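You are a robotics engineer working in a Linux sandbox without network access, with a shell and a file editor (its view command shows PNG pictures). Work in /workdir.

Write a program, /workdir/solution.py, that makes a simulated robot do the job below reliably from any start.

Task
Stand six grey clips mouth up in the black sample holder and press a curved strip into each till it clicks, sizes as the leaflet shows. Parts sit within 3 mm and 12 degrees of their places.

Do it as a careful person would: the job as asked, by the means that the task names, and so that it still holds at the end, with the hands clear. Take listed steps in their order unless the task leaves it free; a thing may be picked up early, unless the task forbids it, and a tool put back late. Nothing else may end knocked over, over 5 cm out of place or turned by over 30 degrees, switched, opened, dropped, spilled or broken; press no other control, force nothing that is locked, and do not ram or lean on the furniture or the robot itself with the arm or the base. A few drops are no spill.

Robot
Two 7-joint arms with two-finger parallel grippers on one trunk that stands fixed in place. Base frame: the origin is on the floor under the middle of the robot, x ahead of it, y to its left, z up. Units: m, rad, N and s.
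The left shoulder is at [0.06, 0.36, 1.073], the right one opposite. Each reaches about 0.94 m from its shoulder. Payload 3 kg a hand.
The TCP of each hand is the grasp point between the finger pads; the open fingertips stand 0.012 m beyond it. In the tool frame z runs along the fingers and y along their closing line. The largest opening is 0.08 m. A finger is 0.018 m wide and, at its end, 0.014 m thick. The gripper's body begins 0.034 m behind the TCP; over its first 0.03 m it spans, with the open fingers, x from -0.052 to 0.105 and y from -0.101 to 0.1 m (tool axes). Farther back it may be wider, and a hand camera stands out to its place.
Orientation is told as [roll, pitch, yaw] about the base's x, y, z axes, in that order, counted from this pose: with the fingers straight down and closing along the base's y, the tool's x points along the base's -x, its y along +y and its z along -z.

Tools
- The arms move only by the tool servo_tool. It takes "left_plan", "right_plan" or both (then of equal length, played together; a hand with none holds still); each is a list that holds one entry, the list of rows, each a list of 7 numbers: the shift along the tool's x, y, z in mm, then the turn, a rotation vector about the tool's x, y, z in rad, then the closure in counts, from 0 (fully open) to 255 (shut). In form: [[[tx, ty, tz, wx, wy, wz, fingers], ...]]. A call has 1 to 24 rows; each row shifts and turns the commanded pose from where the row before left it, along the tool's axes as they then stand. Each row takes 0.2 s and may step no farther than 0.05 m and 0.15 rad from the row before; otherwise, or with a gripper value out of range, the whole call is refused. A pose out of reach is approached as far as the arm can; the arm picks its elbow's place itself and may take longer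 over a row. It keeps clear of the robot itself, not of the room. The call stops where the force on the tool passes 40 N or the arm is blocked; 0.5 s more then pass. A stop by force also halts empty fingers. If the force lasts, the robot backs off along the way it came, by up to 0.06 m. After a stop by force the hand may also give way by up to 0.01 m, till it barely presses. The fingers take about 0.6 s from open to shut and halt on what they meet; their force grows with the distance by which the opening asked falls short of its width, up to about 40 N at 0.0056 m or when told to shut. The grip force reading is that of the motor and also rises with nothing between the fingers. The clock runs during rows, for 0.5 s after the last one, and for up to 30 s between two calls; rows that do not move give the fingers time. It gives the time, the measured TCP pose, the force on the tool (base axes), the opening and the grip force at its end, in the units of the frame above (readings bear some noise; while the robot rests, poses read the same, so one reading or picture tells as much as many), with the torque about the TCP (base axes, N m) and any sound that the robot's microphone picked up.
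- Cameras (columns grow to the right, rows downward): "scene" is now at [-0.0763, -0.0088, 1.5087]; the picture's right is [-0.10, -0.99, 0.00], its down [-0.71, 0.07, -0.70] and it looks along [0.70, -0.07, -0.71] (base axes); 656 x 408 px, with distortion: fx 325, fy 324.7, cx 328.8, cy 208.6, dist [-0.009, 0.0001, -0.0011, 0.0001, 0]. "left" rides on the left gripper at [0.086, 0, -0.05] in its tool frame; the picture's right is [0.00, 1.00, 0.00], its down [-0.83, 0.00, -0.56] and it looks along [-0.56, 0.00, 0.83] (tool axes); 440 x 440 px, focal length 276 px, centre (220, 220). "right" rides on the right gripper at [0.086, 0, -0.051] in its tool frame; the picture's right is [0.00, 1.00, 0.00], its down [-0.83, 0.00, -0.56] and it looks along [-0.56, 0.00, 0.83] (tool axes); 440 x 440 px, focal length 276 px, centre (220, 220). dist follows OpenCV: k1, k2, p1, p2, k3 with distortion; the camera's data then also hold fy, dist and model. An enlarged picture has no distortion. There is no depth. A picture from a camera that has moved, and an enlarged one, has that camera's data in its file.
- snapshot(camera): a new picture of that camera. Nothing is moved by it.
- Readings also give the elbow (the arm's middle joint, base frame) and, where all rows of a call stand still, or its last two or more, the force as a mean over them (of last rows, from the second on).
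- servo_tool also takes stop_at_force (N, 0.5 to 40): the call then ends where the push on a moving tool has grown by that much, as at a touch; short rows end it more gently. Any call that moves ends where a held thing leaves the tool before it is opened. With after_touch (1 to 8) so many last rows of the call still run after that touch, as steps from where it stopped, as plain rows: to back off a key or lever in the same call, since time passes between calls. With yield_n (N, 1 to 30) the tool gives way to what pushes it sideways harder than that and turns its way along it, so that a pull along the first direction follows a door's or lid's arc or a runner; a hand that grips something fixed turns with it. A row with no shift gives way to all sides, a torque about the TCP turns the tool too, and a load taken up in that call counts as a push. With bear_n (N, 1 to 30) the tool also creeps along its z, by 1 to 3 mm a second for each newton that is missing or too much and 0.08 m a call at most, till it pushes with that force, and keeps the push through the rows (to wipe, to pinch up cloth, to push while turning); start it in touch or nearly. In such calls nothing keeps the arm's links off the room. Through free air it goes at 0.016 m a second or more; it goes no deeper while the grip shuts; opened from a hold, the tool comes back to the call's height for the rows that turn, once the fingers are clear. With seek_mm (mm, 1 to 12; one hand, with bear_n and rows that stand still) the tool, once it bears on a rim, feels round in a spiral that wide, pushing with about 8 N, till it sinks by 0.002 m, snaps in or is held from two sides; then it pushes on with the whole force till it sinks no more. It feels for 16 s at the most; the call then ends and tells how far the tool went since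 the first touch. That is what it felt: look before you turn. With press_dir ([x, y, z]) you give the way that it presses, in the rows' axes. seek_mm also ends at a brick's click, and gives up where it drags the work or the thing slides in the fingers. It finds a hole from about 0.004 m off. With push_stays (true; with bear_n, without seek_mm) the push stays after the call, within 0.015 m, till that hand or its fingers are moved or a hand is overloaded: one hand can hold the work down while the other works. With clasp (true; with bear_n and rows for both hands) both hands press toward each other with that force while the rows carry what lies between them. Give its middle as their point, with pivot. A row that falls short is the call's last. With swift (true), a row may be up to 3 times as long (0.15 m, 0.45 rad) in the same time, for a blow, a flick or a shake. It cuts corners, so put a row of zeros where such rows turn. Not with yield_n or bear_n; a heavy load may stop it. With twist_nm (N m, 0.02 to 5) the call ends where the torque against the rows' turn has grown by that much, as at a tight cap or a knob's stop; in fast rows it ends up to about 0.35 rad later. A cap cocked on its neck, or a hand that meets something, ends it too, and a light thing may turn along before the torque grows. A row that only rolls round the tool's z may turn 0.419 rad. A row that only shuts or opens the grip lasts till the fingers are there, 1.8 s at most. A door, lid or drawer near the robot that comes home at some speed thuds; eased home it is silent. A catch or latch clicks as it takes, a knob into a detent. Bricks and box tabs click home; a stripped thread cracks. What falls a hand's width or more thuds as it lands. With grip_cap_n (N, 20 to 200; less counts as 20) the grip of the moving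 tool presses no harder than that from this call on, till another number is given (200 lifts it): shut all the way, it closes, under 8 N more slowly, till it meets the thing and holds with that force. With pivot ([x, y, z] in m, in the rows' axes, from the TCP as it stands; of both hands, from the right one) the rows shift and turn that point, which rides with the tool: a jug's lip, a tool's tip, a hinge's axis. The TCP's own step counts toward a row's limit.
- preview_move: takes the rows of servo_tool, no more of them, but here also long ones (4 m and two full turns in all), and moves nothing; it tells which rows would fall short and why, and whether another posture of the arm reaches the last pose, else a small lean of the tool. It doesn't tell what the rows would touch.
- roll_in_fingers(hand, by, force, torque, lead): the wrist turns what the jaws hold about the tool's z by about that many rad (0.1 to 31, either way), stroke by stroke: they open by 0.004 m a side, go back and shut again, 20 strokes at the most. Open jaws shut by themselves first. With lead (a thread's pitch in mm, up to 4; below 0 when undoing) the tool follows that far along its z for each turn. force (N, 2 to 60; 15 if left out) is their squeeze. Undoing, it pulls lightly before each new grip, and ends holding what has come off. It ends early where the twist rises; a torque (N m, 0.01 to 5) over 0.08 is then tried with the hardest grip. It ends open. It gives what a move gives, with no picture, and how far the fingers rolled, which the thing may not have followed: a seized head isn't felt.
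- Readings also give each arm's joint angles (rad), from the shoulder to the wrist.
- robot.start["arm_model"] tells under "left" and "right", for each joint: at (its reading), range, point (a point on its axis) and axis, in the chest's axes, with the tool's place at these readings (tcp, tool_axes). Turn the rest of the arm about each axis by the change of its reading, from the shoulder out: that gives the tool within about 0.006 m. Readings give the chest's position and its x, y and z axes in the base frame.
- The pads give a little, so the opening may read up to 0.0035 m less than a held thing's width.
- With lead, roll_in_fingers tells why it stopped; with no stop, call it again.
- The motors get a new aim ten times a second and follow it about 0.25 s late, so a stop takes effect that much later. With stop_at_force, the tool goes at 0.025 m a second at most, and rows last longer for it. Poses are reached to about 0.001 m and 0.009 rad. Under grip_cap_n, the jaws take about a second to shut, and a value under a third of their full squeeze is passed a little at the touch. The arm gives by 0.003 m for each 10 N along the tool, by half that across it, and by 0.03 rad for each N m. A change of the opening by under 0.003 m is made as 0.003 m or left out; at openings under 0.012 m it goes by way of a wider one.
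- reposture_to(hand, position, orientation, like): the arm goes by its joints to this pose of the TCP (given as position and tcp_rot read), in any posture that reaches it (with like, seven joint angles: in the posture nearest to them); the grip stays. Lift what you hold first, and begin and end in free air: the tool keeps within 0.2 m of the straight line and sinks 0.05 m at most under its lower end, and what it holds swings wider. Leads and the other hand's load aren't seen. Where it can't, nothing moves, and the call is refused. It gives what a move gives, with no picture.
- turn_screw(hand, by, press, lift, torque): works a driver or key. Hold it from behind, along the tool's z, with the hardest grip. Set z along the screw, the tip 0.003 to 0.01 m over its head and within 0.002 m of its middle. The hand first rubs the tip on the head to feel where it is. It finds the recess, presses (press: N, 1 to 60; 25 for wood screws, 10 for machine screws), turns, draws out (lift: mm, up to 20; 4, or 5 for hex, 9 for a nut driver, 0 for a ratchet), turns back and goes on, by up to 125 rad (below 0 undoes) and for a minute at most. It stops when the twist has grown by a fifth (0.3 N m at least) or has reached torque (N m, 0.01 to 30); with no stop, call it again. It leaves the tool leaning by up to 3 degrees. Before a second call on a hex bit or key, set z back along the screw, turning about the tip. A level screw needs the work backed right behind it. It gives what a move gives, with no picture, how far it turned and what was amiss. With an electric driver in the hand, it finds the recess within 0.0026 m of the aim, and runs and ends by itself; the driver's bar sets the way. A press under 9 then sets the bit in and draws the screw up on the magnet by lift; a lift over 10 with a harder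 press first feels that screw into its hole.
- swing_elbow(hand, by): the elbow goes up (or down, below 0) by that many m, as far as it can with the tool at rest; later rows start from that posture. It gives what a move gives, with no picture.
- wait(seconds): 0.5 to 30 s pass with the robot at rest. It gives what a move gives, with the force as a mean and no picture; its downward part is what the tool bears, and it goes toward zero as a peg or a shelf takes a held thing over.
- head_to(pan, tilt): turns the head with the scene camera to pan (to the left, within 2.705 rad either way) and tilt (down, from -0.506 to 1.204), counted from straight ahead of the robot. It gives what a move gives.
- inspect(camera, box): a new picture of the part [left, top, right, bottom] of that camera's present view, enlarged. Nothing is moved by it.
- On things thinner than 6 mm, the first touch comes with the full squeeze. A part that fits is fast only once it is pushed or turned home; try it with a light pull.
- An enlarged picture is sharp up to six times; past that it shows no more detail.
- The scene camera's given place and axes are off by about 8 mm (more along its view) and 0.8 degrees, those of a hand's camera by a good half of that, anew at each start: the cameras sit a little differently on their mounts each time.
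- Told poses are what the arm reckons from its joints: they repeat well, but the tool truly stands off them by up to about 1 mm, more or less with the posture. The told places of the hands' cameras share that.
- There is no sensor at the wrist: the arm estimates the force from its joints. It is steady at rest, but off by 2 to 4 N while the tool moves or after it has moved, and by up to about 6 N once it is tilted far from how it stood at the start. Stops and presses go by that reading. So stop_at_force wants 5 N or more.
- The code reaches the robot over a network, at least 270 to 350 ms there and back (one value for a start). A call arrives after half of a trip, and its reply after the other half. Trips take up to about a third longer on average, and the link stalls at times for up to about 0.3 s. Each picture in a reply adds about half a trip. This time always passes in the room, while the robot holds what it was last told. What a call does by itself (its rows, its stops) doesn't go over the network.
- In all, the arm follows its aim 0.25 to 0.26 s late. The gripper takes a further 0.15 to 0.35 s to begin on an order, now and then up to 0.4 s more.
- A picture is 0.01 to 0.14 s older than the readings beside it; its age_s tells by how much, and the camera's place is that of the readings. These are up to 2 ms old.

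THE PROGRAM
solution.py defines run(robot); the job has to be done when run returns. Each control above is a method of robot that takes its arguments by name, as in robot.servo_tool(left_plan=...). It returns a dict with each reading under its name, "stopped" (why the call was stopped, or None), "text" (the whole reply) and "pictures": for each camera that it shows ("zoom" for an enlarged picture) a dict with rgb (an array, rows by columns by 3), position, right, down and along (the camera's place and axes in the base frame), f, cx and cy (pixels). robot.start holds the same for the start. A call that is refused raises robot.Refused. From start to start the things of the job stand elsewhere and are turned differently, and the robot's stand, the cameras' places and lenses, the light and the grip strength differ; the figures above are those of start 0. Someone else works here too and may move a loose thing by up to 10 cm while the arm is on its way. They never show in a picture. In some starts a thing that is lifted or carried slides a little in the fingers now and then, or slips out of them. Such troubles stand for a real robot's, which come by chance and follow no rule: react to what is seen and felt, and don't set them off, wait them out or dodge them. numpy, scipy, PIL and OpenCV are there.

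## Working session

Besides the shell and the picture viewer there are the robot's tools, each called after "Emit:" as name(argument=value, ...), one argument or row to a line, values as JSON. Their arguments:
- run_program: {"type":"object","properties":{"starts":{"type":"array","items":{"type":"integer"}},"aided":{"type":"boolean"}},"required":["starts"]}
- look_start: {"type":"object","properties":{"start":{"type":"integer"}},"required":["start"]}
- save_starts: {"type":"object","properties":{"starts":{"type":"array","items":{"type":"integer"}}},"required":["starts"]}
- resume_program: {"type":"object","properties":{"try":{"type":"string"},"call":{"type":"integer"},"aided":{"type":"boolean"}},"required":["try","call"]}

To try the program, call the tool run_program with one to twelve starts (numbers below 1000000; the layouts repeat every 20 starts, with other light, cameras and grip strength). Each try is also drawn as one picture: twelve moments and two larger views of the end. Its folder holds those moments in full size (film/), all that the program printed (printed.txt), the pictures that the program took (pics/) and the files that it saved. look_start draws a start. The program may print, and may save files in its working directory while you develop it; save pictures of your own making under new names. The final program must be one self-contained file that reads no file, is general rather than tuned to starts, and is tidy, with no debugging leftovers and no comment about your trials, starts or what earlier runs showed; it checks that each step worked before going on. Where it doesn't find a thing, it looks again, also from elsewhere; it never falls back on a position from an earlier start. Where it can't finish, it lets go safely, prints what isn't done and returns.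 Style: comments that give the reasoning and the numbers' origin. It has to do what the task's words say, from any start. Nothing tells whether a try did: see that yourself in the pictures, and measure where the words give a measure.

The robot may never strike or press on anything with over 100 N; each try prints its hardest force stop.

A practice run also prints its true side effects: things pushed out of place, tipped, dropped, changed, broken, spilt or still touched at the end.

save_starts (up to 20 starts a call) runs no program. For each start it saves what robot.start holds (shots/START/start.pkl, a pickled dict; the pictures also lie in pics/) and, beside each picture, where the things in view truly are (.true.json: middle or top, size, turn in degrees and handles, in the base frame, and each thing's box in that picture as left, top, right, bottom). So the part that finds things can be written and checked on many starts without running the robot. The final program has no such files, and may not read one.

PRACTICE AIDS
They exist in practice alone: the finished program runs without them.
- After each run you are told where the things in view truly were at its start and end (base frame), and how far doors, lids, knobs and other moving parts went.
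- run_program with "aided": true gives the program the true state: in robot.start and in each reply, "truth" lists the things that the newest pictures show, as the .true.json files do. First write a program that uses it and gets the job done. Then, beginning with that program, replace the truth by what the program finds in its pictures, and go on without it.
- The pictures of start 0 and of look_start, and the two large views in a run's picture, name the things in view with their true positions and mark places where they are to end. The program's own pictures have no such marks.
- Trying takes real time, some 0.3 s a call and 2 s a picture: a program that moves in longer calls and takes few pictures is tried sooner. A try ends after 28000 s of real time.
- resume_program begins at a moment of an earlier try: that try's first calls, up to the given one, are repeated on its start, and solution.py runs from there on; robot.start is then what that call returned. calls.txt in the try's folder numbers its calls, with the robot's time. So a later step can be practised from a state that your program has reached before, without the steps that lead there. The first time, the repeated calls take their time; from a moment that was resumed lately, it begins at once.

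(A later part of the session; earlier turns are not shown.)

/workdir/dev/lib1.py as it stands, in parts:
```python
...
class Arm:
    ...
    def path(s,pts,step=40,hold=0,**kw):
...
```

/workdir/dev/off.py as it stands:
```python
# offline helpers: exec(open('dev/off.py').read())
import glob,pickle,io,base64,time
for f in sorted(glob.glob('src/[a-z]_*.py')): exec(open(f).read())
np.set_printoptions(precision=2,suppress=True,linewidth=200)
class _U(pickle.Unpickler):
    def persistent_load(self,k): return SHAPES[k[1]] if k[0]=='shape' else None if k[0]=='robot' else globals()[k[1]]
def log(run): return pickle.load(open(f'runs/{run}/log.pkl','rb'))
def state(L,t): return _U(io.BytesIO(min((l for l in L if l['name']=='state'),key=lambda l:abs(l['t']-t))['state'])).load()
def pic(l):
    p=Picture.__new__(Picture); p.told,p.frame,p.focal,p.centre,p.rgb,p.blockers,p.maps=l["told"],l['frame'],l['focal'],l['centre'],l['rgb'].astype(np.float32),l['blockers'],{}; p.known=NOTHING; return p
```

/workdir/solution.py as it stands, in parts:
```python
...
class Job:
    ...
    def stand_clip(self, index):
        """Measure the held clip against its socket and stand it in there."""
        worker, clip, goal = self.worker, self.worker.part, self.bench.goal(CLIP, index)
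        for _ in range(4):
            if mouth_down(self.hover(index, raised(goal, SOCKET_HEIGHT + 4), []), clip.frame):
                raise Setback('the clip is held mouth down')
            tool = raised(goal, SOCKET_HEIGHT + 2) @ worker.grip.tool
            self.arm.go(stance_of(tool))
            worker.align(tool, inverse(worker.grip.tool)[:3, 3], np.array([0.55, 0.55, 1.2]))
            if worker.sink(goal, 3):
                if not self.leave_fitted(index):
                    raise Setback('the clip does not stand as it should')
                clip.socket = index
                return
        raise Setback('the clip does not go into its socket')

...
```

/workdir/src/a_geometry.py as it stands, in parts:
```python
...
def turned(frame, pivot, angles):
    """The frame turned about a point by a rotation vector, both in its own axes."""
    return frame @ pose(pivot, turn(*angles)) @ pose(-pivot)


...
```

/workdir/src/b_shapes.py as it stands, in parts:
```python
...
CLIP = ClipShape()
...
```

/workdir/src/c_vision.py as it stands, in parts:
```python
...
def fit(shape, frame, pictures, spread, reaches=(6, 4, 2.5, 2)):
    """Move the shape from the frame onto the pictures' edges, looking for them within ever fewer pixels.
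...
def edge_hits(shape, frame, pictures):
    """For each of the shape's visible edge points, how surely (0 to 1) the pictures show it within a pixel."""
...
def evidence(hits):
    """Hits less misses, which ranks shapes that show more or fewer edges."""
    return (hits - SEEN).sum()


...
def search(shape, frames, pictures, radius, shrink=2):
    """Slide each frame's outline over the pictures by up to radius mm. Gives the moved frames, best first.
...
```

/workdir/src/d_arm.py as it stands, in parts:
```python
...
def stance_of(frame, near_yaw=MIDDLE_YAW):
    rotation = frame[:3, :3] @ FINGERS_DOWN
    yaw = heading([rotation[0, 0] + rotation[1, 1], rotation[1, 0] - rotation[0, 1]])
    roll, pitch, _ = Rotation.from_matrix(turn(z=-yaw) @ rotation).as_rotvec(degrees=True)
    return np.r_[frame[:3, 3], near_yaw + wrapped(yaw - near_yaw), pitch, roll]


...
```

```bash
cd /workdir; cat > /tmp/t.py <<'E'
exec(open('dev/off.py').read())
import os
R=[]
for run in sorted(os.listdir('runs')):
    if run[:3]<'040' or not os.path.exists(f'runs/{run}/log.pkl'): continue
    out=open(f'runs/{run}/out.txt').read().split('\n'); alarms=[float(l.split()[0]) for l in out if 'mouth down' in l]
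    for l in log(run):
        if l['name']=='hover' and l['fits'] and l['fits'][-1][0]=='clip':
            k=[f for f in l['fits'] if f[0]=='clip'][0]
            if len(l['fits'])>1: continue
            p=pic(l); p.frame,p.blockers=k[2],k[3]; f=k[1]
            a,b=(evidence(edge_hits(CLIP, fit(CLIP, each, [p], np.ones(6), (3, 2, 2)), [p])) for each in (f, turned(f, CLIP.middle, (0, 180, 0))))
            R.append((a-b,a,stance_of(l['tool'])[4],run,int(l['t']),any(abs(t-l['t'])<2 for t in alarms)))
R.sort(); print(len(R),np.percentile([r[0] for r in R],(5,25,50,75,95)))
for r in R[:14]: print('%.1f %.0f pitch %.0f'%r[:3],*r[3:])
for p in (-24,-16,-8,0,8,16,24):
    v=[r[0] for r in R if abs(r[2]-p)<4]
    if v: print(p,len(v),np.percentile(v,(0,25,50,100)))
E
python3 /tmp/t.py
```

```text
244 [13.14 17.14 19.26 21.23 24.44]
-1.2 177 pitch -24 057_start116 287 True
7.2 86 pitch 1 056_start108 204 False
8.5 174 pitch -24 054_start103 1517 False
9.4 151 pitch -0 040_start56 175 False
10.8 175 pitch -0 042_start62 240 False
11.4 182 pitch 0 053_start105 276 False
11.9 145 pitch -0 056_start107 210 False
12.1 168 pitch 0 040_start52 262 False
12.2 159 pitch 0 056_start107 242 False
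12.5 177 pitch 0 042_start60 317 False
12.8 174 pitch -0 057_start114 179 False
12.8 161 pitch -0 056_start110 365 False
13.1 155 pitch -0 056_start107 172 False
13.2 186 pitch -1 045_start99 337 False
-24 5 [-1.18  8.53 14.58 23.09]
-8 2 [21.83 23.45 25.08 28.33]
0 232 [ 7.2  17.21 19.38 30.38]
8 1 [17.86 17.86 17.86 17.86]
16 4 [16.66 17.93 18.55 26.54]
```

```bash
cd /workdir; python3 - <<'E'
import glob,re
n=0
for f in sorted(glob.glob('runs/0[2-5]*/out.txt')):
    L=open(f).read().split('\n')
    if not any('find_bench' in l for l in L): continue
    n+=1
    for i,l in enumerate(L):
        if 'no longer where' in l and 'clip' in l:
            b=[x for x in L[:i] if 'next_move' in x][-1]; a=next((x for x in L[i:] if 'examine' in x and '=> clip' in x),'')
            g=lambda s:re.sub(r'\s+',' ',(re.search(r'clip at (\[.*?\]) up=(\[.*?\]) (yaw=\S+)',s) or [''])[0])
            print(f.split('/')[1],l.split()[0],g(b),'->',g(a))
print(n)
E
```

```text
029_start19 269.6 clip at [ 569.73 -209.49 742.57] up=[ 0. -1. 0.] yaw=94: -> clip at [ 577.34 -281.85 742.57] up=[-0. -1. 0.] yaw=91
029_start9 439.7 clip at [542.33 -80.88 747.41] up=[0. 0. 1.] yaw=0: -> clip at [544.08 -81.46 747.41] up=[ 0. -0. -1.] yaw=-180
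029_start9 530.9 clip at [542.33 -80.88 747.41] up=[0. 0. 1.] yaw=0: -> clip at [543.1 -80.32 747.41] up=[0. 0. 1.] yaw=1
029_start9 557.6 clip at [543.1 -80.32 747.41] up=[0. 0. 1.] yaw=1: -> clip at [543.02 -80.27 747.41] up=[0. 0. 1.] yaw=1
029_start9 583.1 clip at [543.02 -80.27 747.41] up=[0. 0. 1.] yaw=1: -> clip at [543.02 -80.13 747.41] up=[0. 0. 1.] yaw=1
029_start9 609.8 clip at [543.02 -80.13 747.41] up=[0. 0. 1.] yaw=1: -> 
035_start11 868.8 clip at [547.68 44.42 741.44] up=[ 0. -1. -0.] yaw=-42 -> clip at [488.65 65.19 741.44] up=[ 0. -1. -0.] yaw=-47
041_start3 695.0 clip at [632.16 33.11 742.8 ] up=[-0. 1. 0.] yaw=-59 -> clip at [701.15 63.69 742.8 ] up=[0. 1. 0.] yaw=-55
053_start102 318.6 clip at [716.39 -6.28 742.24] up=[0. 1. 0.] yaw=-90 -> clip at [721.55 -6.98 742.24] up=[-0. 1. 0.] yaw=-89
62
```

```bash
cd /workdir; cat src/[a-z]_*.py > solution.py; cp solution.py old/final_058.py; python3 -c "import ast;ast.parse(open('solution.py').read())"; wc -l solution.py; awk 'length>120' solution.py; grep -n -i "open(\|pickle\|truth\b\|trial\|debug\|print(\|earlier run\|start [0-9]" solution.py; diff -r old/src_052 src | grep "^[<>]" | grep "^>" | cut -c1-125 | head -120
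```

```text
1819 solution.py
353:SEEN = 0.55      # halfway between chance and truth
1431:    The shut fingertips are 18 by 29 mm. They start 4 mm short of the first point of the part in their track.
1816:        print('Stopped:', trouble)
1819:        print(f'Not done: the {shape.name} at place {index + 1} from the left.')
> def distance_between(frame, other):
>     return np.linalg.norm((other - frame)[:3, 3])
> 
> 
>       doubles     the moves after which it looks nearly the same: turned over, or slid along its arc
>         self.doubles = [turned(turned(pose(), self.middle, (0, quarters, 0)), self.middle, (0, 0, half))
>                         for quarters in range(0, 360, 90) for half in (0, 180)][1:]
>         centre = np.array([bend_radius, 0, self.STRAIGHT])
>         self.doubles = [turned(turned(pose(), chord / 2, half * bulge), centre, (0, slide, 0))
>                         for half in (0, 180) for slide in range(-24, 25, 12)]
>     @property
>     def loaded(self):
>         return self.part is not None and self.arm.opening > SHUT
> 
>     def routes(self, goal):
>         """The legs of free ways: straight if that is free; else up, across and down, maybe turning amid the bench.
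>         The lowest comes first, since a part that falls from high up bounces off the table. An upright hand needs
>         the least height, so it may cross upright and lean only at the ends; but a leaning one reaches farther.
>         start, manners = self.arm.aim, [np.copy, upright]
>             yield [[goal]]
>             return
>             for manner in tuple(manners):
>                 ends, down = [manner(first), manner(last)], [upright(goal), goal] if manner is upright else [goal]
>                     manners.remove(manner)
>                     yield [[first, *across], down]  # a repeated stance is a pause, which keeps the corner sharp
>             legs = next((legs for legs in self.routes(goal) if arm.reaches(sum(legs, []))), None)
>             if legs is None:
>         if part.slot is not None:
>             part.slot = self.held_frame
>     def sink(self, place, width):
>         """Lower the held part into its socket or slot; from the rim, feel round this wide. Tells whether it is in."""
>         self.lower(self.held_frame[2, 3] - place[2, 3] + 6)
>         if self.held_frame[2, 3] - place[2, 3] > 2:
>             self.arm.seek(SEEK_PUSH, width)
>         self.check_load()
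>         return self.held_frame[2, 3] - place[2, 3] < 2
> 
>         """Set the held part down by touch."""
>         self.travel(stance_of(raised(place, 12) @ self.grip.tool))
>         self.part.frame = place
> 
>     def put_back(self):
>         """Return the held strip to its slot, which is 7 mm deep. It is let go only once it is in."""
>         for width in (3, 4, 5, 6):
>             tool = raised(self.part.slot, 10) @ self.grip.tool
>             self.travel(stance_of(tool))
>             self.align(tool, inverse(self.grip.tool)[:3, 3], np.array([0.55, 0.55, 1.2]))
>             if self.sink(self.part.slot, width):
>                 self.release()
>                 return
>     In two close pictures even a short strip gathers twice the evidence asked here. A part rests on something between
>     the table and the sockets' tops, and a clip that stands in a socket still has over half of its edges outside.
>     part = Part(match.shape, match.frame)
>             and -3 < part.bottom - bench.height < 25 and clearance(part.solid, bench.obstacles()) < 5
>     """Try the shapes at the spot in steps of 15 degrees, on their rests or leaning in any way.
> 
>     Then the best match's doubles are tried, for as long as that gains more than a fit's scatter.
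>     """
>         beaten = -np.inf
>         while (best := max(found, key=lambda match: match.evidence)).evidence > beaten + 5:
>             beaten, guesses = best.evidence, [best.frame @ double for double in shape.doubles]
>             found += recognise(shape, guesses, pictures, 0.4 * shape.radius, slack=8, tries=len(guesses))
>         matches += found
>     """Which strip, if any, stands at each of these frames along the rack or the holder, seen from two sides.
> 
>     One that has toppled can pass for another size, but then its foot is found farther off than the 4 mm of error.
>     """
>     matches = [max((match for shape in STRIPS for match in recognise(shape, [foot], pictures, 5, slack)),
>                    key=lambda match: match.evidence) for foot, pictures in zip(feet, zip(*views))]
>     return [match.shape if match.support > FOUND and distance_between(match.frame, foot) < 8 else None
>             for match, foot in zip(matches, feet)]
>     slots = [slot for slot in slots if all(distance_between(part.frame, slot) > 8 for part in bench.parts)]
>     for slot, shape in zip(slots, read_row(worker, bench.strip_rack, slots, slack=2)):
>         if shape in missing(bench, STRIPS):
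>             bench.parts.append(Part(shape, slot, slot))
>     A track that misses the middle mostly spins the part.
>                 cost = 0.2 * abs(offset) + 2 * max(abs(offset) - width, 0) + 0.3 * rise + 0.1 * pitch + 0.01 * abs(yaw)
> MOST_MOVES, MOST_FAILURES = 36, 15  # for one step; a part that has fallen badly takes four moves, and may fall again
>                 shapes = read_row(self.worker, bench.holder, [part.frame for part in doubtful], 4, yaws)
>                 doubtful = [part for part, shape in zip(doubtful, shapes) if shape is not part.shape]
>         """Measure the held clip against its socket and stand it in there."""
>             if worker.sink(goal, 3):
>                 if shape is not CLIP:  # it may have bounced, and its ends are best told apart on the bare mat
>                     bench.parts.remove(part)
>                     self.unsure = True
>         if worker.loaded and part.slot is not None:
>             with contextlib.suppress(Setback, self.robot.Refused):
>                 worker.put_back()
>         if worker.loaded:
>                 if (place := self.planner.place_for(part, worker.grip, part.rest[1])) is not None:
>         if worker.loaded:
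```

```bash
cd /workdir; ls; wc -l solution.py; cmp solution.py old/final_058.py && echo same; python3 -c "import ast;ast.parse(open('solution.py').read());print('ok')"; sed -n 1,140p solution.py
```

```text
dev
mk.sh
old
pics
runs
shots
solution.py
src
start0
t1.py
t2.py
1819 solution.py
same
ok
"""Stand six clips in the sample holder and press a curved strip into each.

The right arm does the work. The head camera finds the mat; the hand camera finds the holder, the racks and the
parts, by fitting their edges in enlarged pictures. The parts go together with half a millimetre of play or less,
which is under the arm's and the camera's errors. So a held part is measured against its socket in one picture,
its height is taken by touch, and the last bit of the way is felt.

Each step is checked by the grip's width, by a picture or by the click. After a setback the parts are looked for
anew, and one that has fallen over is tipped back by quarter turns.

Lengths are in mm, angles in degrees and forces in N. Frames are told in the robot's base frame.
"""

import collections
import contextlib
import copy
import heapq
import itertools

import cv2
import numpy as np
from scipy.spatial.transform import Rotation

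UP = np.array([0.0, 0.0, 1.0])


class Setback(Exception):
    """A step has not worked. It may work after a fresh look."""


# ---------------------------------------------------------------------------
# Poses: 4 x 4 matrices
# ---------------------------------------------------------------------------

def pose(position=(0, 0, 0), rotation=np.eye(3)):
    frame = np.eye(4)
    frame[:3, :3], frame[:3, 3] = rotation, position
    return frame


def turn(x=0.0, y=0.0, z=0.0):
    """The rotation matrix of a rotation vector in degrees."""
    return cv2.Rodrigues(np.radians(np.array([x, y, z], float)))[0]


def inverse(frame):
    return pose(-frame[:3, 3] @ frame[:3, :3], frame[:3, :3].T)


def apply(frame, points):
    return np.asarray(points, float) @ frame[:3, :3].T + frame[:3, 3]


def nudged(frame, change):
    """The frame shifted along and turned about its own axes by six numbers."""
    return frame @ pose(change[:3], turn(*change[3:]))


def turned(frame, pivot, angles):
    """The frame turned about a point by a rotation vector, both in its own axes."""
    return frame @ pose(pivot, turn(*angles)) @ pose(-pivot)


def raised(frame, height):
    return pose(height * UP) @ frame


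def difference(frame, other):
    """The six numbers that nudge frame onto other."""
    change = inverse(frame) @ other
    return np.r_[change[:3, 3], Rotation.from_matrix(change[:3, :3]).as_rotvec(degrees=True)]


def distance_between(frame, other):
    return np.linalg.norm((other - frame)[:3, 3])


def angle_between(frame, other):
    return np.linalg.norm(difference(frame, other)[3:])


def unit(vectors):
    return vectors / np.maximum(np.linalg.norm(vectors, axis=-1, keepdims=True), 1e-9)


def heading(vector):
    return np.degrees(np.arctan2(vector[1], vector[0]))


def wrapped(angle):
    return (angle + 180) % 360 - 180


def robust_solve(residuals, start, spread, noise, rounds=3):
    """Gauss-Newton with Cauchy weights, so that stray edges hardly count. The spread ties each unknown to zero."""
    values, spread = np.array(start, float), np.asarray(spread, float)
    steps = np.eye(len(values)) * 0.01
    for _ in range(rounds):
        errors = residuals(values)
        slopes = np.column_stack([(residuals(values + step) - errors) / 0.01 for step in steps])
        scale = max(noise, 1.5 * np.median(abs(errors)))  # the median's estimate of a standard deviation
        weighted = slopes.T / (scale ** 2 + errors ** 2)
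        values -= np.linalg.solve(weighted @ slopes + np.diag(spread ** -2),
                                  weighted @ errors + values / spread ** 2)
    return values


# ---------------------------------------------------------------------------
# Solids: arrays of boxes, each box as its middle and three half edges
# ---------------------------------------------------------------------------

def boxes(*spans):
    """The solid of boxes that span (x0, x1, y0, y1, z0, z1)."""
    limits = np.array(spans, float).reshape(-1, 3, 2)
    halves = abs(limits[..., 1] - limits[..., 0]) / 2
    return np.concatenate([limits.mean(2)[:, None], halves[:, :, None] * np.eye(3)], axis=1)


NOTHING = boxes()


def placed(frame, solid):
    moved = solid @ frame[:3, :3].T
    moved[:, 0] += frame[:3, 3]
    return moved


def grown(solid, margin):
    return np.concatenate([solid[:, :1], solid[:, 1:] + margin * unit(solid[:, 1:])], axis=1)


def corners(solid):
    return solid[:, :1] + np.array(list(itertools.product((-1, 1), repeat=3))) @ solid[:, 1:]


def box_coordinates(points, solid):
    """Each point in each box's own measure, which runs from -1 to 1 inside the box. The axes are [xyz, box, point]."""
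    scaled = (solid[:, 1:] / (solid[:, 1:] ** 2).sum(2, keepdims=True)).transpose(1, 0, 2)
    return scaled @ points.T - (scaled * solid[:, 0]).sum(2, keepdims=True)
```

Emit:
run_program(
  starts=[120,121,122,123,124,125],
)

```text
start 120: the program ran to its end; ended at 666 s after 484 calls; force stops 0; side effects: none; picture: runs/058_start120/film.png
truly, at the start (base frame, m): upright grey clip middle [0.615, -0.061, 0.747], turned -35.0 degrees; upright grey clip middle [0.779, -0.183, 0.747], turned 175.0 degrees; upright grey clip middle [0.77, -0.329, 0.747], turned 154.0 degrees; upright grey clip middle [0.723, -0.235, 0.755], turned 146.0 degrees; upright grey clip middle [0.599, -0.03, 0.747], turned -23.0 degrees; upright grey clip middle [0.577, -0.065, 0.747], turned 138.0 degrees; short sample strip middle [0.812, -0.254, 0.762], turned -90.0 degrees; short sample strip middle [0.812, -0.146, 0.762], turned -90.0 degrees; medium sample strip middle [0.817, -0.29, 0.765], turned -90.0 degrees; medium sample strip middle [0.817, -0.182, 0.765], turned -90.0 degrees; long sample strip middle [0.825, -0.11, 0.768], turned -90.0 degrees; long sample strip middle [0.825, -0.218, 0.768], turned -90.0 degrees; ink pad middle [0.51, -0.698, 0.828], turned -180.0 degrees; white sample box right lid wing middle [0.479, 0.153, 0.741], turned to 0.0 degrees (shut 90.0, open 0.0); white sample box lid flap middle [0.595, 0.06, 0.741], turned to 0.0 degrees (shut 90.0, open 0.0); white sample box right back ear middle [0.469, 0.257, 0.741], turned to 0.0 degrees (shut 90.0, open 0.0)
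truly, at the end (base frame, m): upright grey clip middle [0.711, -0.182, 0.755], turned -90.0 degrees; upright grey clip middle [0.711, -0.146, 0.755], turned -90.0 degrees; upright grey clip middle [0.711, -0.218, 0.755], turned -90.0 degrees; upright grey clip middle [0.71, -0.11, 0.755], turned -90.0 degrees; upright grey clip middle [0.711, -0.29, 0.755], turned -90.0 degrees; upright grey clip middle [0.711, -0.254, 0.755], turned -90.0 degrees; short sample strip middle [0.719, -0.146, 0.765], turned -89.0 degrees; short sample strip middle [0.716, -0.11, 0.766], turned -90.0 degrees; medium sample strip middle [0.725, -0.218, 0.768], turned -90.0 degrees; medium sample strip middle [0.725, -0.182, 0.768], turned -90.0 degrees; long sample strip middle [0.733, -0.29, 0.77], turned -90.0 degrees; long sample strip middle [0.733, -0.254, 0.77], turned -90.0 degrees; leaflet middle [0.944, -0.23, 0.873], turned -90.0 degrees; white sample box lid flap middle [0.595, 0.06, 0.741], turned to 0.0 degrees (shut 90.0, open 0.0); white sample box right front ear middle [0.469, 0.469, 0.741], turned to -0.0 degrees (shut 90.0, open 0.0); white sample box right side middle [0.469, 0.362, 0.741], turned to 0.0 degrees (shut 90.0, open 0.0)
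truly, parts that move: white sample box right lid wing turns from 90 (shut) to 0 (open) degrees: 0 at the start, 0 to 0 on the way, 0 at the end; white sample box lid flap turns from 90 (shut) to 0 (open) degrees: 0 at the start, 0 to 0 on the way, 0 at the end; white sample box right back ear turns from 90 (shut) to 0 (open) degrees: 0 at the start, 0 to 0 on the way, 0 at the end; white sample box right front ear turns from 90 (shut) to 0 (open) degrees: -0 at the start, -0 to -0 on the way, -0 at the end; white sample box right side turns from 90 (shut) to 0 (open) degrees: 0 at the start, 0 to 0 on the way, 0 at the end; white sample box left lid wing turns from 90 (shut) to 0 (open) degrees: 0 at the start, 0 to 0 on the way, 0 at the end; white sample box lid turns from 90 (shut) to 0 (open) degrees: 0 at the start, 0 to 0 on the way, 0 at the end

start 121: the program ran to its end; ended at 671 s after 474 calls; force stops 0; side effects: none; picture: runs/058_start121/film.png
truly, at the start (base frame, m): upright grey clip middle [0.608, -0.307, 0.747], turned 47.0 degrees; upright grey clip middle [0.682, -0.133, 0.747], turned 25.0 degrees; upright grey clip middle [0.481, -0.199, 0.747], turned 143.0 degrees; upright grey clip middle [0.667, -0.252, 0.747], turned -56.0 degrees; upright grey clip middle [0.68, 0.046, 0.747], turned -153.0 degrees; upright grey clip middle [0.548, -0.112, 0.747], turned -151.0 degrees; short sample strip middle [0.712, -0.154, 0.762], turned -90.0 degrees; short sample strip middle [0.712, -0.046, 0.762], turned -90.0 degrees; medium sample strip middle [0.717, -0.19, 0.765], turned -90.0 degrees; medium sample strip middle [0.717, -0.082, 0.765], turned -90.0 degrees; long sample strip middle [0.725, -0.01, 0.768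], turned -90.0 degrees; long sample strip middle [0.725, -0.118, 0.768], turned -90.0 degrees; white sample box lid flap middle [0.495, 0.159, 0.741], turned to 0.0 degrees (shut 90.0, open 0.0); leaflet middle [0.844, -0.13, 0.873], turned -90.0 degrees; white sample box left lid wing middle [0.61, 0.252, 0.741], turned to 0.0 degrees (shut 90.0, open 0.0); yellow packet middle [0.7, 0.252, 0.75], turned -85.0 degrees
truly, at the end (base frame, m): upright grey clip middle [0.611, -0.19, 0.755], turned -90.0 degrees; upright grey clip middle [0.61, -0.046, 0.755], turned -90.0 degrees; upright grey clip middle [0.611, -0.154, 0.755], turned -90.0 degrees; upright grey clip middle [0.611, -0.118, 0.755], turned -90.0 degrees; upright grey clip middle [0.611, -0.01, 0.755], turned -90.0 degrees; upright grey clip middle [0.611, -0.082, 0.755], turned -90.0 degrees; short sample strip middle [0.616, -0.046, 0.766], turned -90.0 degrees; short sample strip middle [0.619, -0.01, 0.765], turned -90.0 degrees; medium sample strip middle [0.625, -0.118, 0.768], turned -90.0 degrees; medium sample strip middle [0.625, -0.082, 0.768], turned -90.0 degrees; long sample strip middle [0.633, -0.19, 0.77], turned -90.0 degrees; long sample strip middle [0.633, -0.154, 0.77], turned -90.0 degrees; leaflet middle [0.844, -0.13, 0.873], turned -90.0 degrees; white sample box right side middle [0.369, 0.462, 0.741], turned to 0.0 degrees (shut 90.0, open 0.0); white sample box right back ear middle [0.37, 0.356, 0.741], turned to 0.0 degrees (shut 90.0, open 0.0); white sample box lid flap middle [0.495, 0.159, 0.741], turned to 0.0 degrees (shut 90.0, open 0.0)
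truly, parts that move: white sample box lid flap turns from 90 (shut) to 0 (open) degrees: 0 at the start, 0 to 0 on the way, 0 at the end; white sample box left lid wing turns from 90 (shut) to 0 (open) degrees: 0 at the start, 0 to 0 on the way, 0 at the end; white sample box right side turns from 90 (shut) to 0 (open) degrees: 0 at the start, 0 to 0 on the way, 0 at the end; white sample box right back ear turns from 90 (shut) to 0 (open) degrees: 0 at the start, 0 to 0 on the way, 0 at the end; white sample box back wall turns from 90 (shut) to 0 (open) degrees: -0 at the start, -0 to -0 on the way, -0 at the end

start 122: the program ran to its end; ended at 756 s after 532 calls; force stops 0; side effects: none; picture: runs/058_start122/film.png
truly, at the start (base frame, m): upright grey clip middle [0.579, 0.019, 0.747], turned 180.0 degrees; upright grey clip middle [0.575, -0.317, 0.747], turned -142.0 degrees; upright grey clip middle [0.711, -0.371, 0.747], turned 24.0 degrees; upright grey clip middle [0.691, -0.057, 0.742], turned -90.0 degrees; upright grey clip middle [0.691, -0.139, 0.742], turned 74.0 degrees; upright grey clip middle [0.714, -0.16, 0.747], turned 38.0 degrees; short sample strip middle [0.762, -0.204, 0.762], turned -90.0 degrees; short sample strip middle [0.762, -0.096, 0.762], turned -90.0 degrees; medium sample strip middle [0.767, -0.24, 0.765], turned -90.0 degrees; medium sample strip middle [0.767, -0.132, 0.765], turned -90.0 degrees; long sample strip middle [0.775, -0.06, 0.768], turned -90.0 degrees; long sample strip middle [0.775, -0.168, 0.768], turned -90.0 degrees; white sample box right lid wing middle [0.429, 0.203, 0.741], turned to 0.0 degrees (shut 90.0, open 0.0); white sample box lid flap middle [0.545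, 0.11, 0.741], turned to 0.0 degrees (shut 90.0, open 0.0); white sample box lid middle [0.545, 0.206, 0.741], turned to 0.0 degrees (shut 90.0, open 0.0); ink pad middle [0.46, -0.648, 0.828], turned -180.0 degrees
truly, at the end (base frame, m): upright grey clip middle [0.66, -0.059, 0.755], turned -90.0 degrees; upright grey clip middle [0.661, -0.132, 0.755], turned -90.0 degrees; upright grey clip middle [0.66, -0.167, 0.755], turned -90.0 degrees; upright grey clip middle [0.661, -0.24, 0.755], turned -90.0 degrees; upright grey clip middle [0.661, -0.204, 0.755], turned -90.0 degrees; upright grey clip middle [0.66, -0.096, 0.755], turned -90.0 degrees; short sample strip middle [0.666, -0.096, 0.766], turned -90.0 degrees; short sample strip middle [0.666, -0.059, 0.766], turned -90.0 degrees; medium sample strip middle [0.672, -0.167, 0.77], turned -90.0 degrees; medium sample strip middle [0.675, -0.132, 0.768], turned -90.0 degrees; long sample strip middle [0.683, -0.24, 0.77], turned -90.0 degrees; long sample strip middle [0.683, -0.204, 0.77], turned -90.0 degrees; leaflet middle [0.899, -0.182, 0.873], turned -90.0 degrees; white sample box right side middle [0.419, 0.412, 0.741], turned to 0.0 degrees (shut 90.0, open 0.0); white sample box lid flap middle [0.545, 0.11, 0.741], turned to 0.0 degrees (shut 90.0, open 0.0); white sample box right front ear middle [0.419, 0.519, 0.741], turned to -0.0 degrees (shut 90.0, open 0.0)
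truly, parts that move: white sample box right lid wing turns from 90 (shut) to 0 (open) degrees: 0 at the start, 0 to 0 on the way, 0 at the end; white sample box lid flap turns from 90 (shut) to 0 (open) degrees: 0 at the start, 0 to 0 on the way, 0 at the end; white sample box lid turns from 90 (shut) to 0 (open) degrees: 0 at the start, 0 to 0 on the way, 0 at the end; white sample box right side turns from 90 (shut) to 0 (open) degrees: 0 at the start, 0 to 0 on the way, 0 at the end; white sample box right front ear turns from 90 (shut) to 0 (open) degrees: -0 at the start, -0 to -0 on the way, -0 at the end; white sample box right back ear turns from 90 (shut) to 0 (open) degrees: 0 at the start, 0 to 0 on the way, 0 at the end; white sample box left lid wing turns from 90 (shut) to 0 (open) degrees: 0 at the start, 0 to 0 on the way, 0 at the end

start 123: the program ran to its end; ended at 757 s after 517 calls; force stops 0; side effects: none; picture: runs/058_start123/film.png
truly, at the start (base frame, m): upright grey clip middle [0.76, -0.111, 0.747], turned 128.0 degrees; upright grey clip middle [0.742, 0.03, 0.747], turned 104.0 degrees; upright grey clip middle [0.588, -0.142, 0.747], turned -149.0 degrees; upright grey clip middle [0.637, 0.043, 0.747], turned -107.0 degrees; upright grey clip middle [0.664, -0.252, 0.747], turned -57.0 degrees; upright grey clip middle [0.8, -0.24, 0.747], turned 100.0 degrees; short sample strip middle [0.812, -0.154, 0.762], turned -90.0 degrees; short sample strip middle [0.812, -0.046, 0.762], turned -90.0 degrees; medium sample strip middle [0.817, -0.19, 0.765], turned -90.0 degrees; medium sample strip middle [0.817, -0.082, 0.765], turned -90.0 degrees; long sample strip middle [0.825, -0.01, 0.768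], turned -90.0 degrees; long sample strip middle [0.825, -0.118, 0.768], turned -90.0 degrees; white sample box lid flap middle [0.595, 0.16, 0.741], turned to 0.0 degrees (shut 90.0, open 0.0); white sample box lid middle [0.595, 0.256, 0.741], turned to 0.0 degrees (shut 90.0, open 0.0); white sample box left lid wing middle [0.71, 0.253, 0.741], turned to 0.0 degrees (shut 90.0, open 0.0); white sample box right lid wing middle [0.479, 0.253, 0.741], turned to 0.0 degrees (shut 90.0, open 0.0)
truly, at the end (base frame, m): upright grey clip middle [0.71, -0.046, 0.755], turned -90.0 degrees; upright grey clip middle [0.71, -0.01, 0.755], turned -90.0 degrees; upright grey clip middle [0.711, -0.19, 0.755], turned -90.0 degrees; upright grey clip middle [0.711, -0.082, 0.755], turned -90.0 degrees; upright grey clip middle [0.711, -0.117, 0.755], turned -90.0 degrees; upright grey clip middle [0.711, -0.153, 0.755], turned -90.0 degrees; short sample strip middle [0.716, -0.046, 0.766], turned -90.0 degrees; short sample strip middle [0.716, -0.01, 0.766], turned -90.0 degrees; medium sample strip middle [0.725, -0.117, 0.768], turned -90.0 degrees; medium sample strip middle [0.725, -0.082, 0.768], turned -90.0 degrees; long sample strip middle [0.733, -0.19, 0.77], turned -90.0 degrees; long sample strip middle [0.733, -0.153, 0.77], turned -90.0 degrees; leaflet middle [0.944, -0.13, 0.873], turned -90.0 degrees; white sample box right side middle [0.469, 0.462, 0.741], turned to 0.0 degrees (shut 90.0, open 0.0); white sample box right back ear middle [0.469, 0.357, 0.741], turned to 0.0 degrees (shut 90.0, open 0.0); white sample box lid flap middle [0.595, 0.16, 0.741], turned to 0.0 degrees (shut 90.0, open 0.0)
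truly, parts that move: white sample box lid flap turns from 90 (shut) to 0 (open) degrees: 0 at the start, 0 to 0 on the way, 0 at the end; white sample box lid turns from 90 (shut) to 0 (open) degrees: 0 at the start, 0 to 0 on the way, 0 at the end; white sample box left lid wing turns from 90 (shut) to 0 (open) degrees: 0 at the start, 0 to 0 on the way, 0 at the end; white sample box right lid wing turns from 90 (shut) to 0 (open) degrees: 0 at the start, 0 to 0 on the way, 0 at the end; white sample box right side turns from 90 (shut) to 0 (open) degrees: 0 at the start, 0 to 0 on the way, 0 at the end; white sample box right back ear turns from 90 (shut) to 0 (open) degrees: 0 at the start, 0 to 0 on the way, 0 at the end; white sample box right front ear turns from 90 (shut) to 0 (open) degrees: -0 at the start, -0 to -0 on the way, -0 at the end

start 124: the program ran to its end; ended at 646 s after 474 calls; force stops 0; side effects: none; picture: runs/058_start124/film.png
truly, at the start (base frame, m): upright grey clip middle [0.469, 0.055, 0.747], turned 71.0 degrees; upright grey clip middle [0.657, 0.008, 0.747], turned 92.0 degrees; upright grey clip middle [0.468, -0.144, 0.747], turned -61.0 degrees; upright grey clip middle [0.594, -0.322, 0.747], turned -75.0 degrees; upright grey clip middle [0.655, -0.259, 0.747], turned -169.0 degrees; upright grey clip middle [0.623, 0.022, 0.748], turned 27.0 degrees; short sample strip middle [0.712, -0.154, 0.762], turned -90.0 degrees; short sample strip middle [0.712, -0.046, 0.762], turned -90.0 degrees; medium sample strip middle [0.717, -0.19, 0.765], turned -90.0 degrees; medium sample strip middle [0.717, -0.082, 0.765], turned -90.0 degrees; long sample strip middle [0.725, -0.01, 0.768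], turned -90.0 degrees; long sample strip middle [0.725, -0.118, 0.768], turned -90.0 degrees; white sample box lid flap middle [0.495, 0.16, 0.741], turned to 0.0 degrees (shut 90.0, open 0.0); white sample box lid middle [0.495, 0.256, 0.741], turned to 0.0 degrees (shut 90.0, open 0.0); white sample box right lid wing middle [0.379, 0.252, 0.741], turned to 0.0 degrees (shut 90.0, open 0.0); ink pad middle [0.41, -0.598, 0.828], turned -180.0 degrees
truly, at the end (base frame, m): upright grey clip middle [0.611, -0.19, 0.755], turned -90.0 degrees; upright grey clip middle [0.61, -0.01, 0.755], turned -90.0 degrees; upright grey clip middle [0.611, -0.082, 0.755], turned -90.0 degrees; upright grey clip middle [0.611, -0.154, 0.755], turned -90.0 degrees; upright grey clip middle [0.611, -0.118, 0.755], turned -90.0 degrees; upright grey clip middle [0.61, -0.046, 0.755], turned -90.0 degrees; short sample strip middle [0.616, -0.046, 0.766], turned -90.0 degrees; short sample strip middle [0.616, -0.01, 0.766], turned -90.0 degrees; medium sample strip middle [0.625, -0.118, 0.768], turned -89.0 degrees; medium sample strip middle [0.625, -0.082, 0.768], turned -90.0 degrees; long sample strip middle [0.633, -0.19, 0.77], turned -89.0 degrees; long sample strip middle [0.633, -0.154, 0.77], turned -89.0 degrees; leaflet middle [0.844, -0.13, 0.873], turned -90.0 degrees; white sample box right side middle [0.369, 0.462, 0.741], turned to 0.0 degrees (shut 90.0, open 0.0); white sample box right back ear middle [0.369, 0.357, 0.741], turned to 0.0 degrees (shut 90.0, open 0.0); white sample box lid flap middle [0.495, 0.16, 0.741], turned to 0.0 degrees (shut 90.0, open 0.0)
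truly, parts that move: white sample box lid flap turns from 90 (shut) to 0 (open) degrees: 0 at the start, 0 to 0 on the way, 0 at the end; white sample box lid turns from 90 (shut) to 0 (open) degrees: 0 at the start, 0 to 0 on the way, 0 at the end; white sample box right lid wing turns from 90 (shut) to 0 (open) degrees: 0 at the start, 0 to 0 on the way, 0 at the end; white sample box right side turns from 90 (shut) to 0 (open) degrees: 0 at the start, 0 to 0 on the way, 0 at the end; white sample box right back ear turns from 90 (shut) to 0 (open) degrees: 0 at the start, 0 to 0 on the way, 0 at the end; white sample box back wall turns from 90 (shut) to 0 (open) degrees: -0 at the start, -0 to -0 on the way, -0 at the end; white sample box left lid wing turns from 90 (shut) to 0 (open) degrees: 0 at the start, 0 to 0 on the way, 0 at the end

start 125: the program ran to its end; ended at 1584 s after 709 calls; force stops 0; side effects: none; picture: runs/058_start125/film.png
truly, at the start (base frame, m): upright grey clip middle [0.62, -0.087, 0.747], turned -73.0 degrees; upright grey clip middle [0.575, -0.157, 0.755], turned 78.0 degrees; upright grey clip middle [0.604, 0.061, 0.747], turned -5.0 degrees; upright grey clip middle [0.575, -0.104, 0.755], turned 147.0 degrees; upright grey clip middle [0.642, -0.313, 0.747], turned 100.0 degrees; upright grey clip middle [0.428, 0.009, 0.747], turned 79.0 degrees; short sample strip middle [0.662, -0.154, 0.762], turned -90.0 degrees; short sample strip middle [0.662, -0.046, 0.762], turned -90.0 degrees; medium sample strip middle [0.667, -0.19, 0.765], turned -90.0 degrees; medium sample strip middle [0.667, -0.082, 0.765], turned -90.0 degrees; long sample strip middle [0.675, -0.01, 0.768], turned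 -90.0 degrees; long sample strip middle [0.675, -0.118, 0.768], turned -90.0 degrees; white sample box lid flap middle [0.445, 0.159, 0.741], turned to 0.0 degrees (shut 90.0, open 0.0); white sample box left lid wing middle [0.56, 0.252, 0.741], turned to 0.0 degrees (shut 90.0, open 0.0); ink pad middle [0.36, -0.598, 0.828], turned 180.0 degrees; yellow packet middle [0.65, 0.252, 0.75], turned -85.0 degrees
truly, at the end (base frame, m): upright grey clip middle [0.56, -0.046, 0.755], turned -90.0 degrees; upright grey clip middle [0.56, -0.01, 0.755], turned -90.0 degrees; upright grey clip middle [0.56, -0.082, 0.755], turned -90.0 degrees; upright grey clip middle [0.563, -0.1, 0.75], turned -179.0 degrees; upright grey clip middle [0.56, -0.154, 0.755], turned -90.0 degrees; upright grey clip middle [0.56, -0.118, 0.755], turned -90.0 degrees; short sample strip middle [0.662, -0.154, 0.762], turned -90.0 degrees; short sample strip middle [0.662, -0.046, 0.762], turned -90.0 degrees; medium sample strip middle [0.667, -0.19, 0.765], turned -90.0 degrees; medium sample strip middle [0.667, -0.082, 0.765], turned -90.0 degrees; long sample strip middle [0.675, -0.01, 0.768], turned -90.0 degrees; long sample strip middle [0.675, -0.118, 0.768], turned -90.0 degrees; leaflet middle [0.794, -0.13, 0.873], turned -90.0 degrees; white sample box middle [0.445, 0.462, 0.741], turned -180.0 degrees; white sample box back wall middle [0.445, 0.356, 0.741], turned to -0.0 degrees (shut 90.0, open 0.0); white sample box right side middle [0.319, 0.462, 0.741], turned to 0.0 degrees (shut 90.0, open 0.0)
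truly, parts that move: white sample box lid flap turns from 90 (shut) to 0 (open) degrees: 0 at the start, 0 to 0 on the way, 0 at the end; white sample box left lid wing turns from 90 (shut) to 0 (open) degrees: 0 at the start, 0 to 0 on the way, 0 at the end; white sample box back wall turns from 90 (shut) to 0 (open) degrees: -0 at the start, -0 to -0 on the way, -0 at the end; white sample box right side turns from 90 (shut) to 0 (open) degrees: 0 at the start, 0 to 0 on the way, 0 at the end; white sample box right back ear turns from 90 (shut) to 0 (open) degrees: 0 at the start, 0 to 0 on the way, 0 at the end; white sample box lid turns from 90 (shut) to 0 (open) degrees: 0 at the start, 0 to 0 on the way, 0 at the end; white sample box right lid wing turns from 90 (shut) to 0 (open) degrees: 0 at the start, 0 to 0 on the way, 0 at the end
Stopped: no clip is found that the hand can take
Not done: the clip at place 6 from the left.
Not done: the short strip at place 1 from the left.
Not done: the short strip at place 2 from the left.
Not done: the medium strip at place 3 from the left.
Not done: the medium strip at place 4 from the left.
Not done: the long strip at place 5 from the left.
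Not done: the long strip at place 6 from the left.
```

View /workdir/runs/058_start125/film.png

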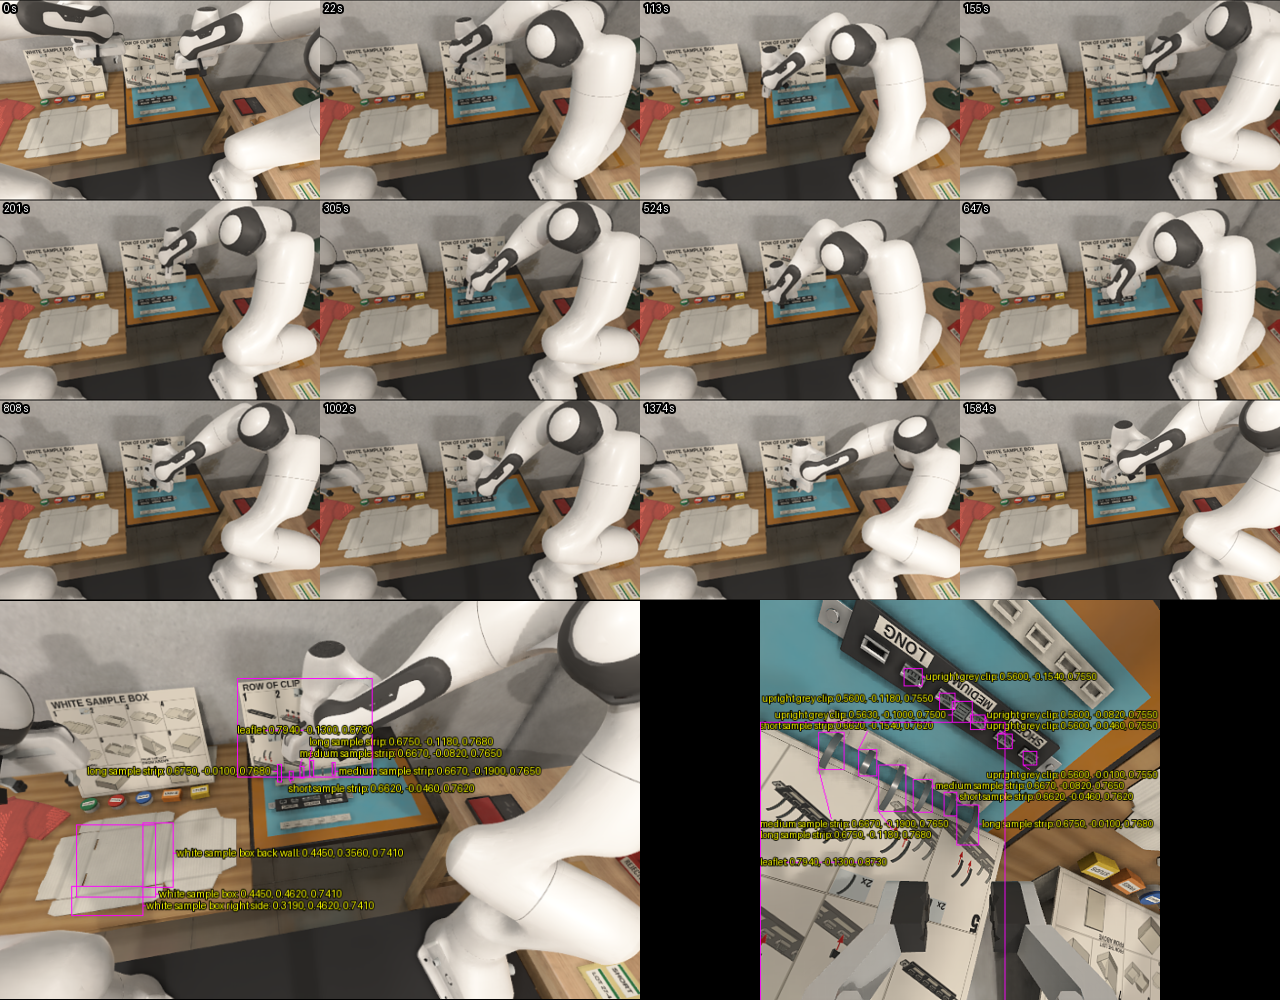

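```bash
cd /workdir; cat runs/058_start125/printed.txt; ls runs/058_start125; ls runs/058_start125/pics | wc -l; wc -l src/*; cat mk.sh; head -c 1500 runs/058_start125/calls.txt
```

```text
Stopped: no clip is found that the hand can take
Not done: the clip at place 6 from the left.
Not done: the short strip at place 1 from the left.
Not done: the short strip at place 2 from the left.
Not done: the medium strip at place 3 from the left.
Not done: the medium strip at place 4 from the left.
Not done: the long strip at place 5 from the left.
Not done: the long strip at place 6 from the left.
calls.txt
film
film.png
pics
printed.txt
solution.py
606
  165 src/a_geometry.py
  179 src/b_shapes.py
  236 src/c_vision.py
  178 src/d_arm.py
  216 src/e_bench.py
  219 src/f_worker.py
  175 src/g_survey.py
  177 src/h_plan.py
  274 src/i_job.py
 1819 total
#!/bin/sh
cd /workdir; cat src/[a-z]_*.py dev/dbg.py dev/wrap.py $@ > solution.py; python3 -c "import ast;ast.parse(open('solution.py').read())"; python3 -m pyflakes solution.py 2>/dev/null | head
1 2.8 s servo_tool
2 3.0 s snapshot
3 4.8 s servo_tool
4 6.4 s servo_tool
5 6.8 s inspect
6 7.3 s inspect
7 10.9 s servo_tool
8 11.3 s inspect
9 13.7 s servo_tool
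10 14.0 s inspect
11 14.8 s preview_move
12 16.6 s servo_tool
13 16.9 s inspect
14 17.4 s inspect
15 17.9 s inspect
16 18.3 s inspect
17 18.8 s inspect
18 19.2 s inspect
19 19.7 s preview_move
20 22.4 s servo_tool
21 22.7 s inspect
22 23.2 s inspect
23 23.7 s inspect
24 24.1 s inspect
25 24.6 s inspect
26 25.0 s inspect
27 28.7 s preview_move
28 30.7 s servo_tool
29 31.0 s inspect
30 31.4 s inspect
31 31.9 s inspect
32 32.4 s inspect
33 32.9 s inspect
34 33.3 s inspect
35 33.8 s inspect
36 34.2 s inspect
37 35.0 s preview_move
38 37.4 s servo_tool
39 37.7 s inspect
40 38.2 s preview_move
41 41.0 s servo_tool
42 41.3 s inspect
43 71.7 s preview_move
44 76.0 s servo_tool
45 76.2 s inspect
46 106.7 s preview_move
47 109.3 s servo_tool
48 109.6 s inspect
49 110.1 s preview_move
50 112.9 s servo_tool
51 113.2 s inspect
52 118.7 s preview_move
53 122.8 s servo_tool
54 123.2 s inspect
55 132.0 s preview_move
56 134.4 s servo_tool
57 134.7 s inspect
58 135.1 s preview_move
59 138.0 s servo_tool
60 138.3 s inspect
61 142.2 s preview_move
62 145.0 s servo_tool
63 145.3 s inspect
64 145.8 s preview_move
65 148.6 s servo_tool
66 148.8 s inspect
67 154.8 s preview_move
68 157.6 s servo_tool
69 157.8 s inspect
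70 158.3 s preview_move
71 161.1 s servo_tool
72 161.4 s inspect
73 165.9 s preview_move
74 168.7 s servo_tool
75 169.0 s
```

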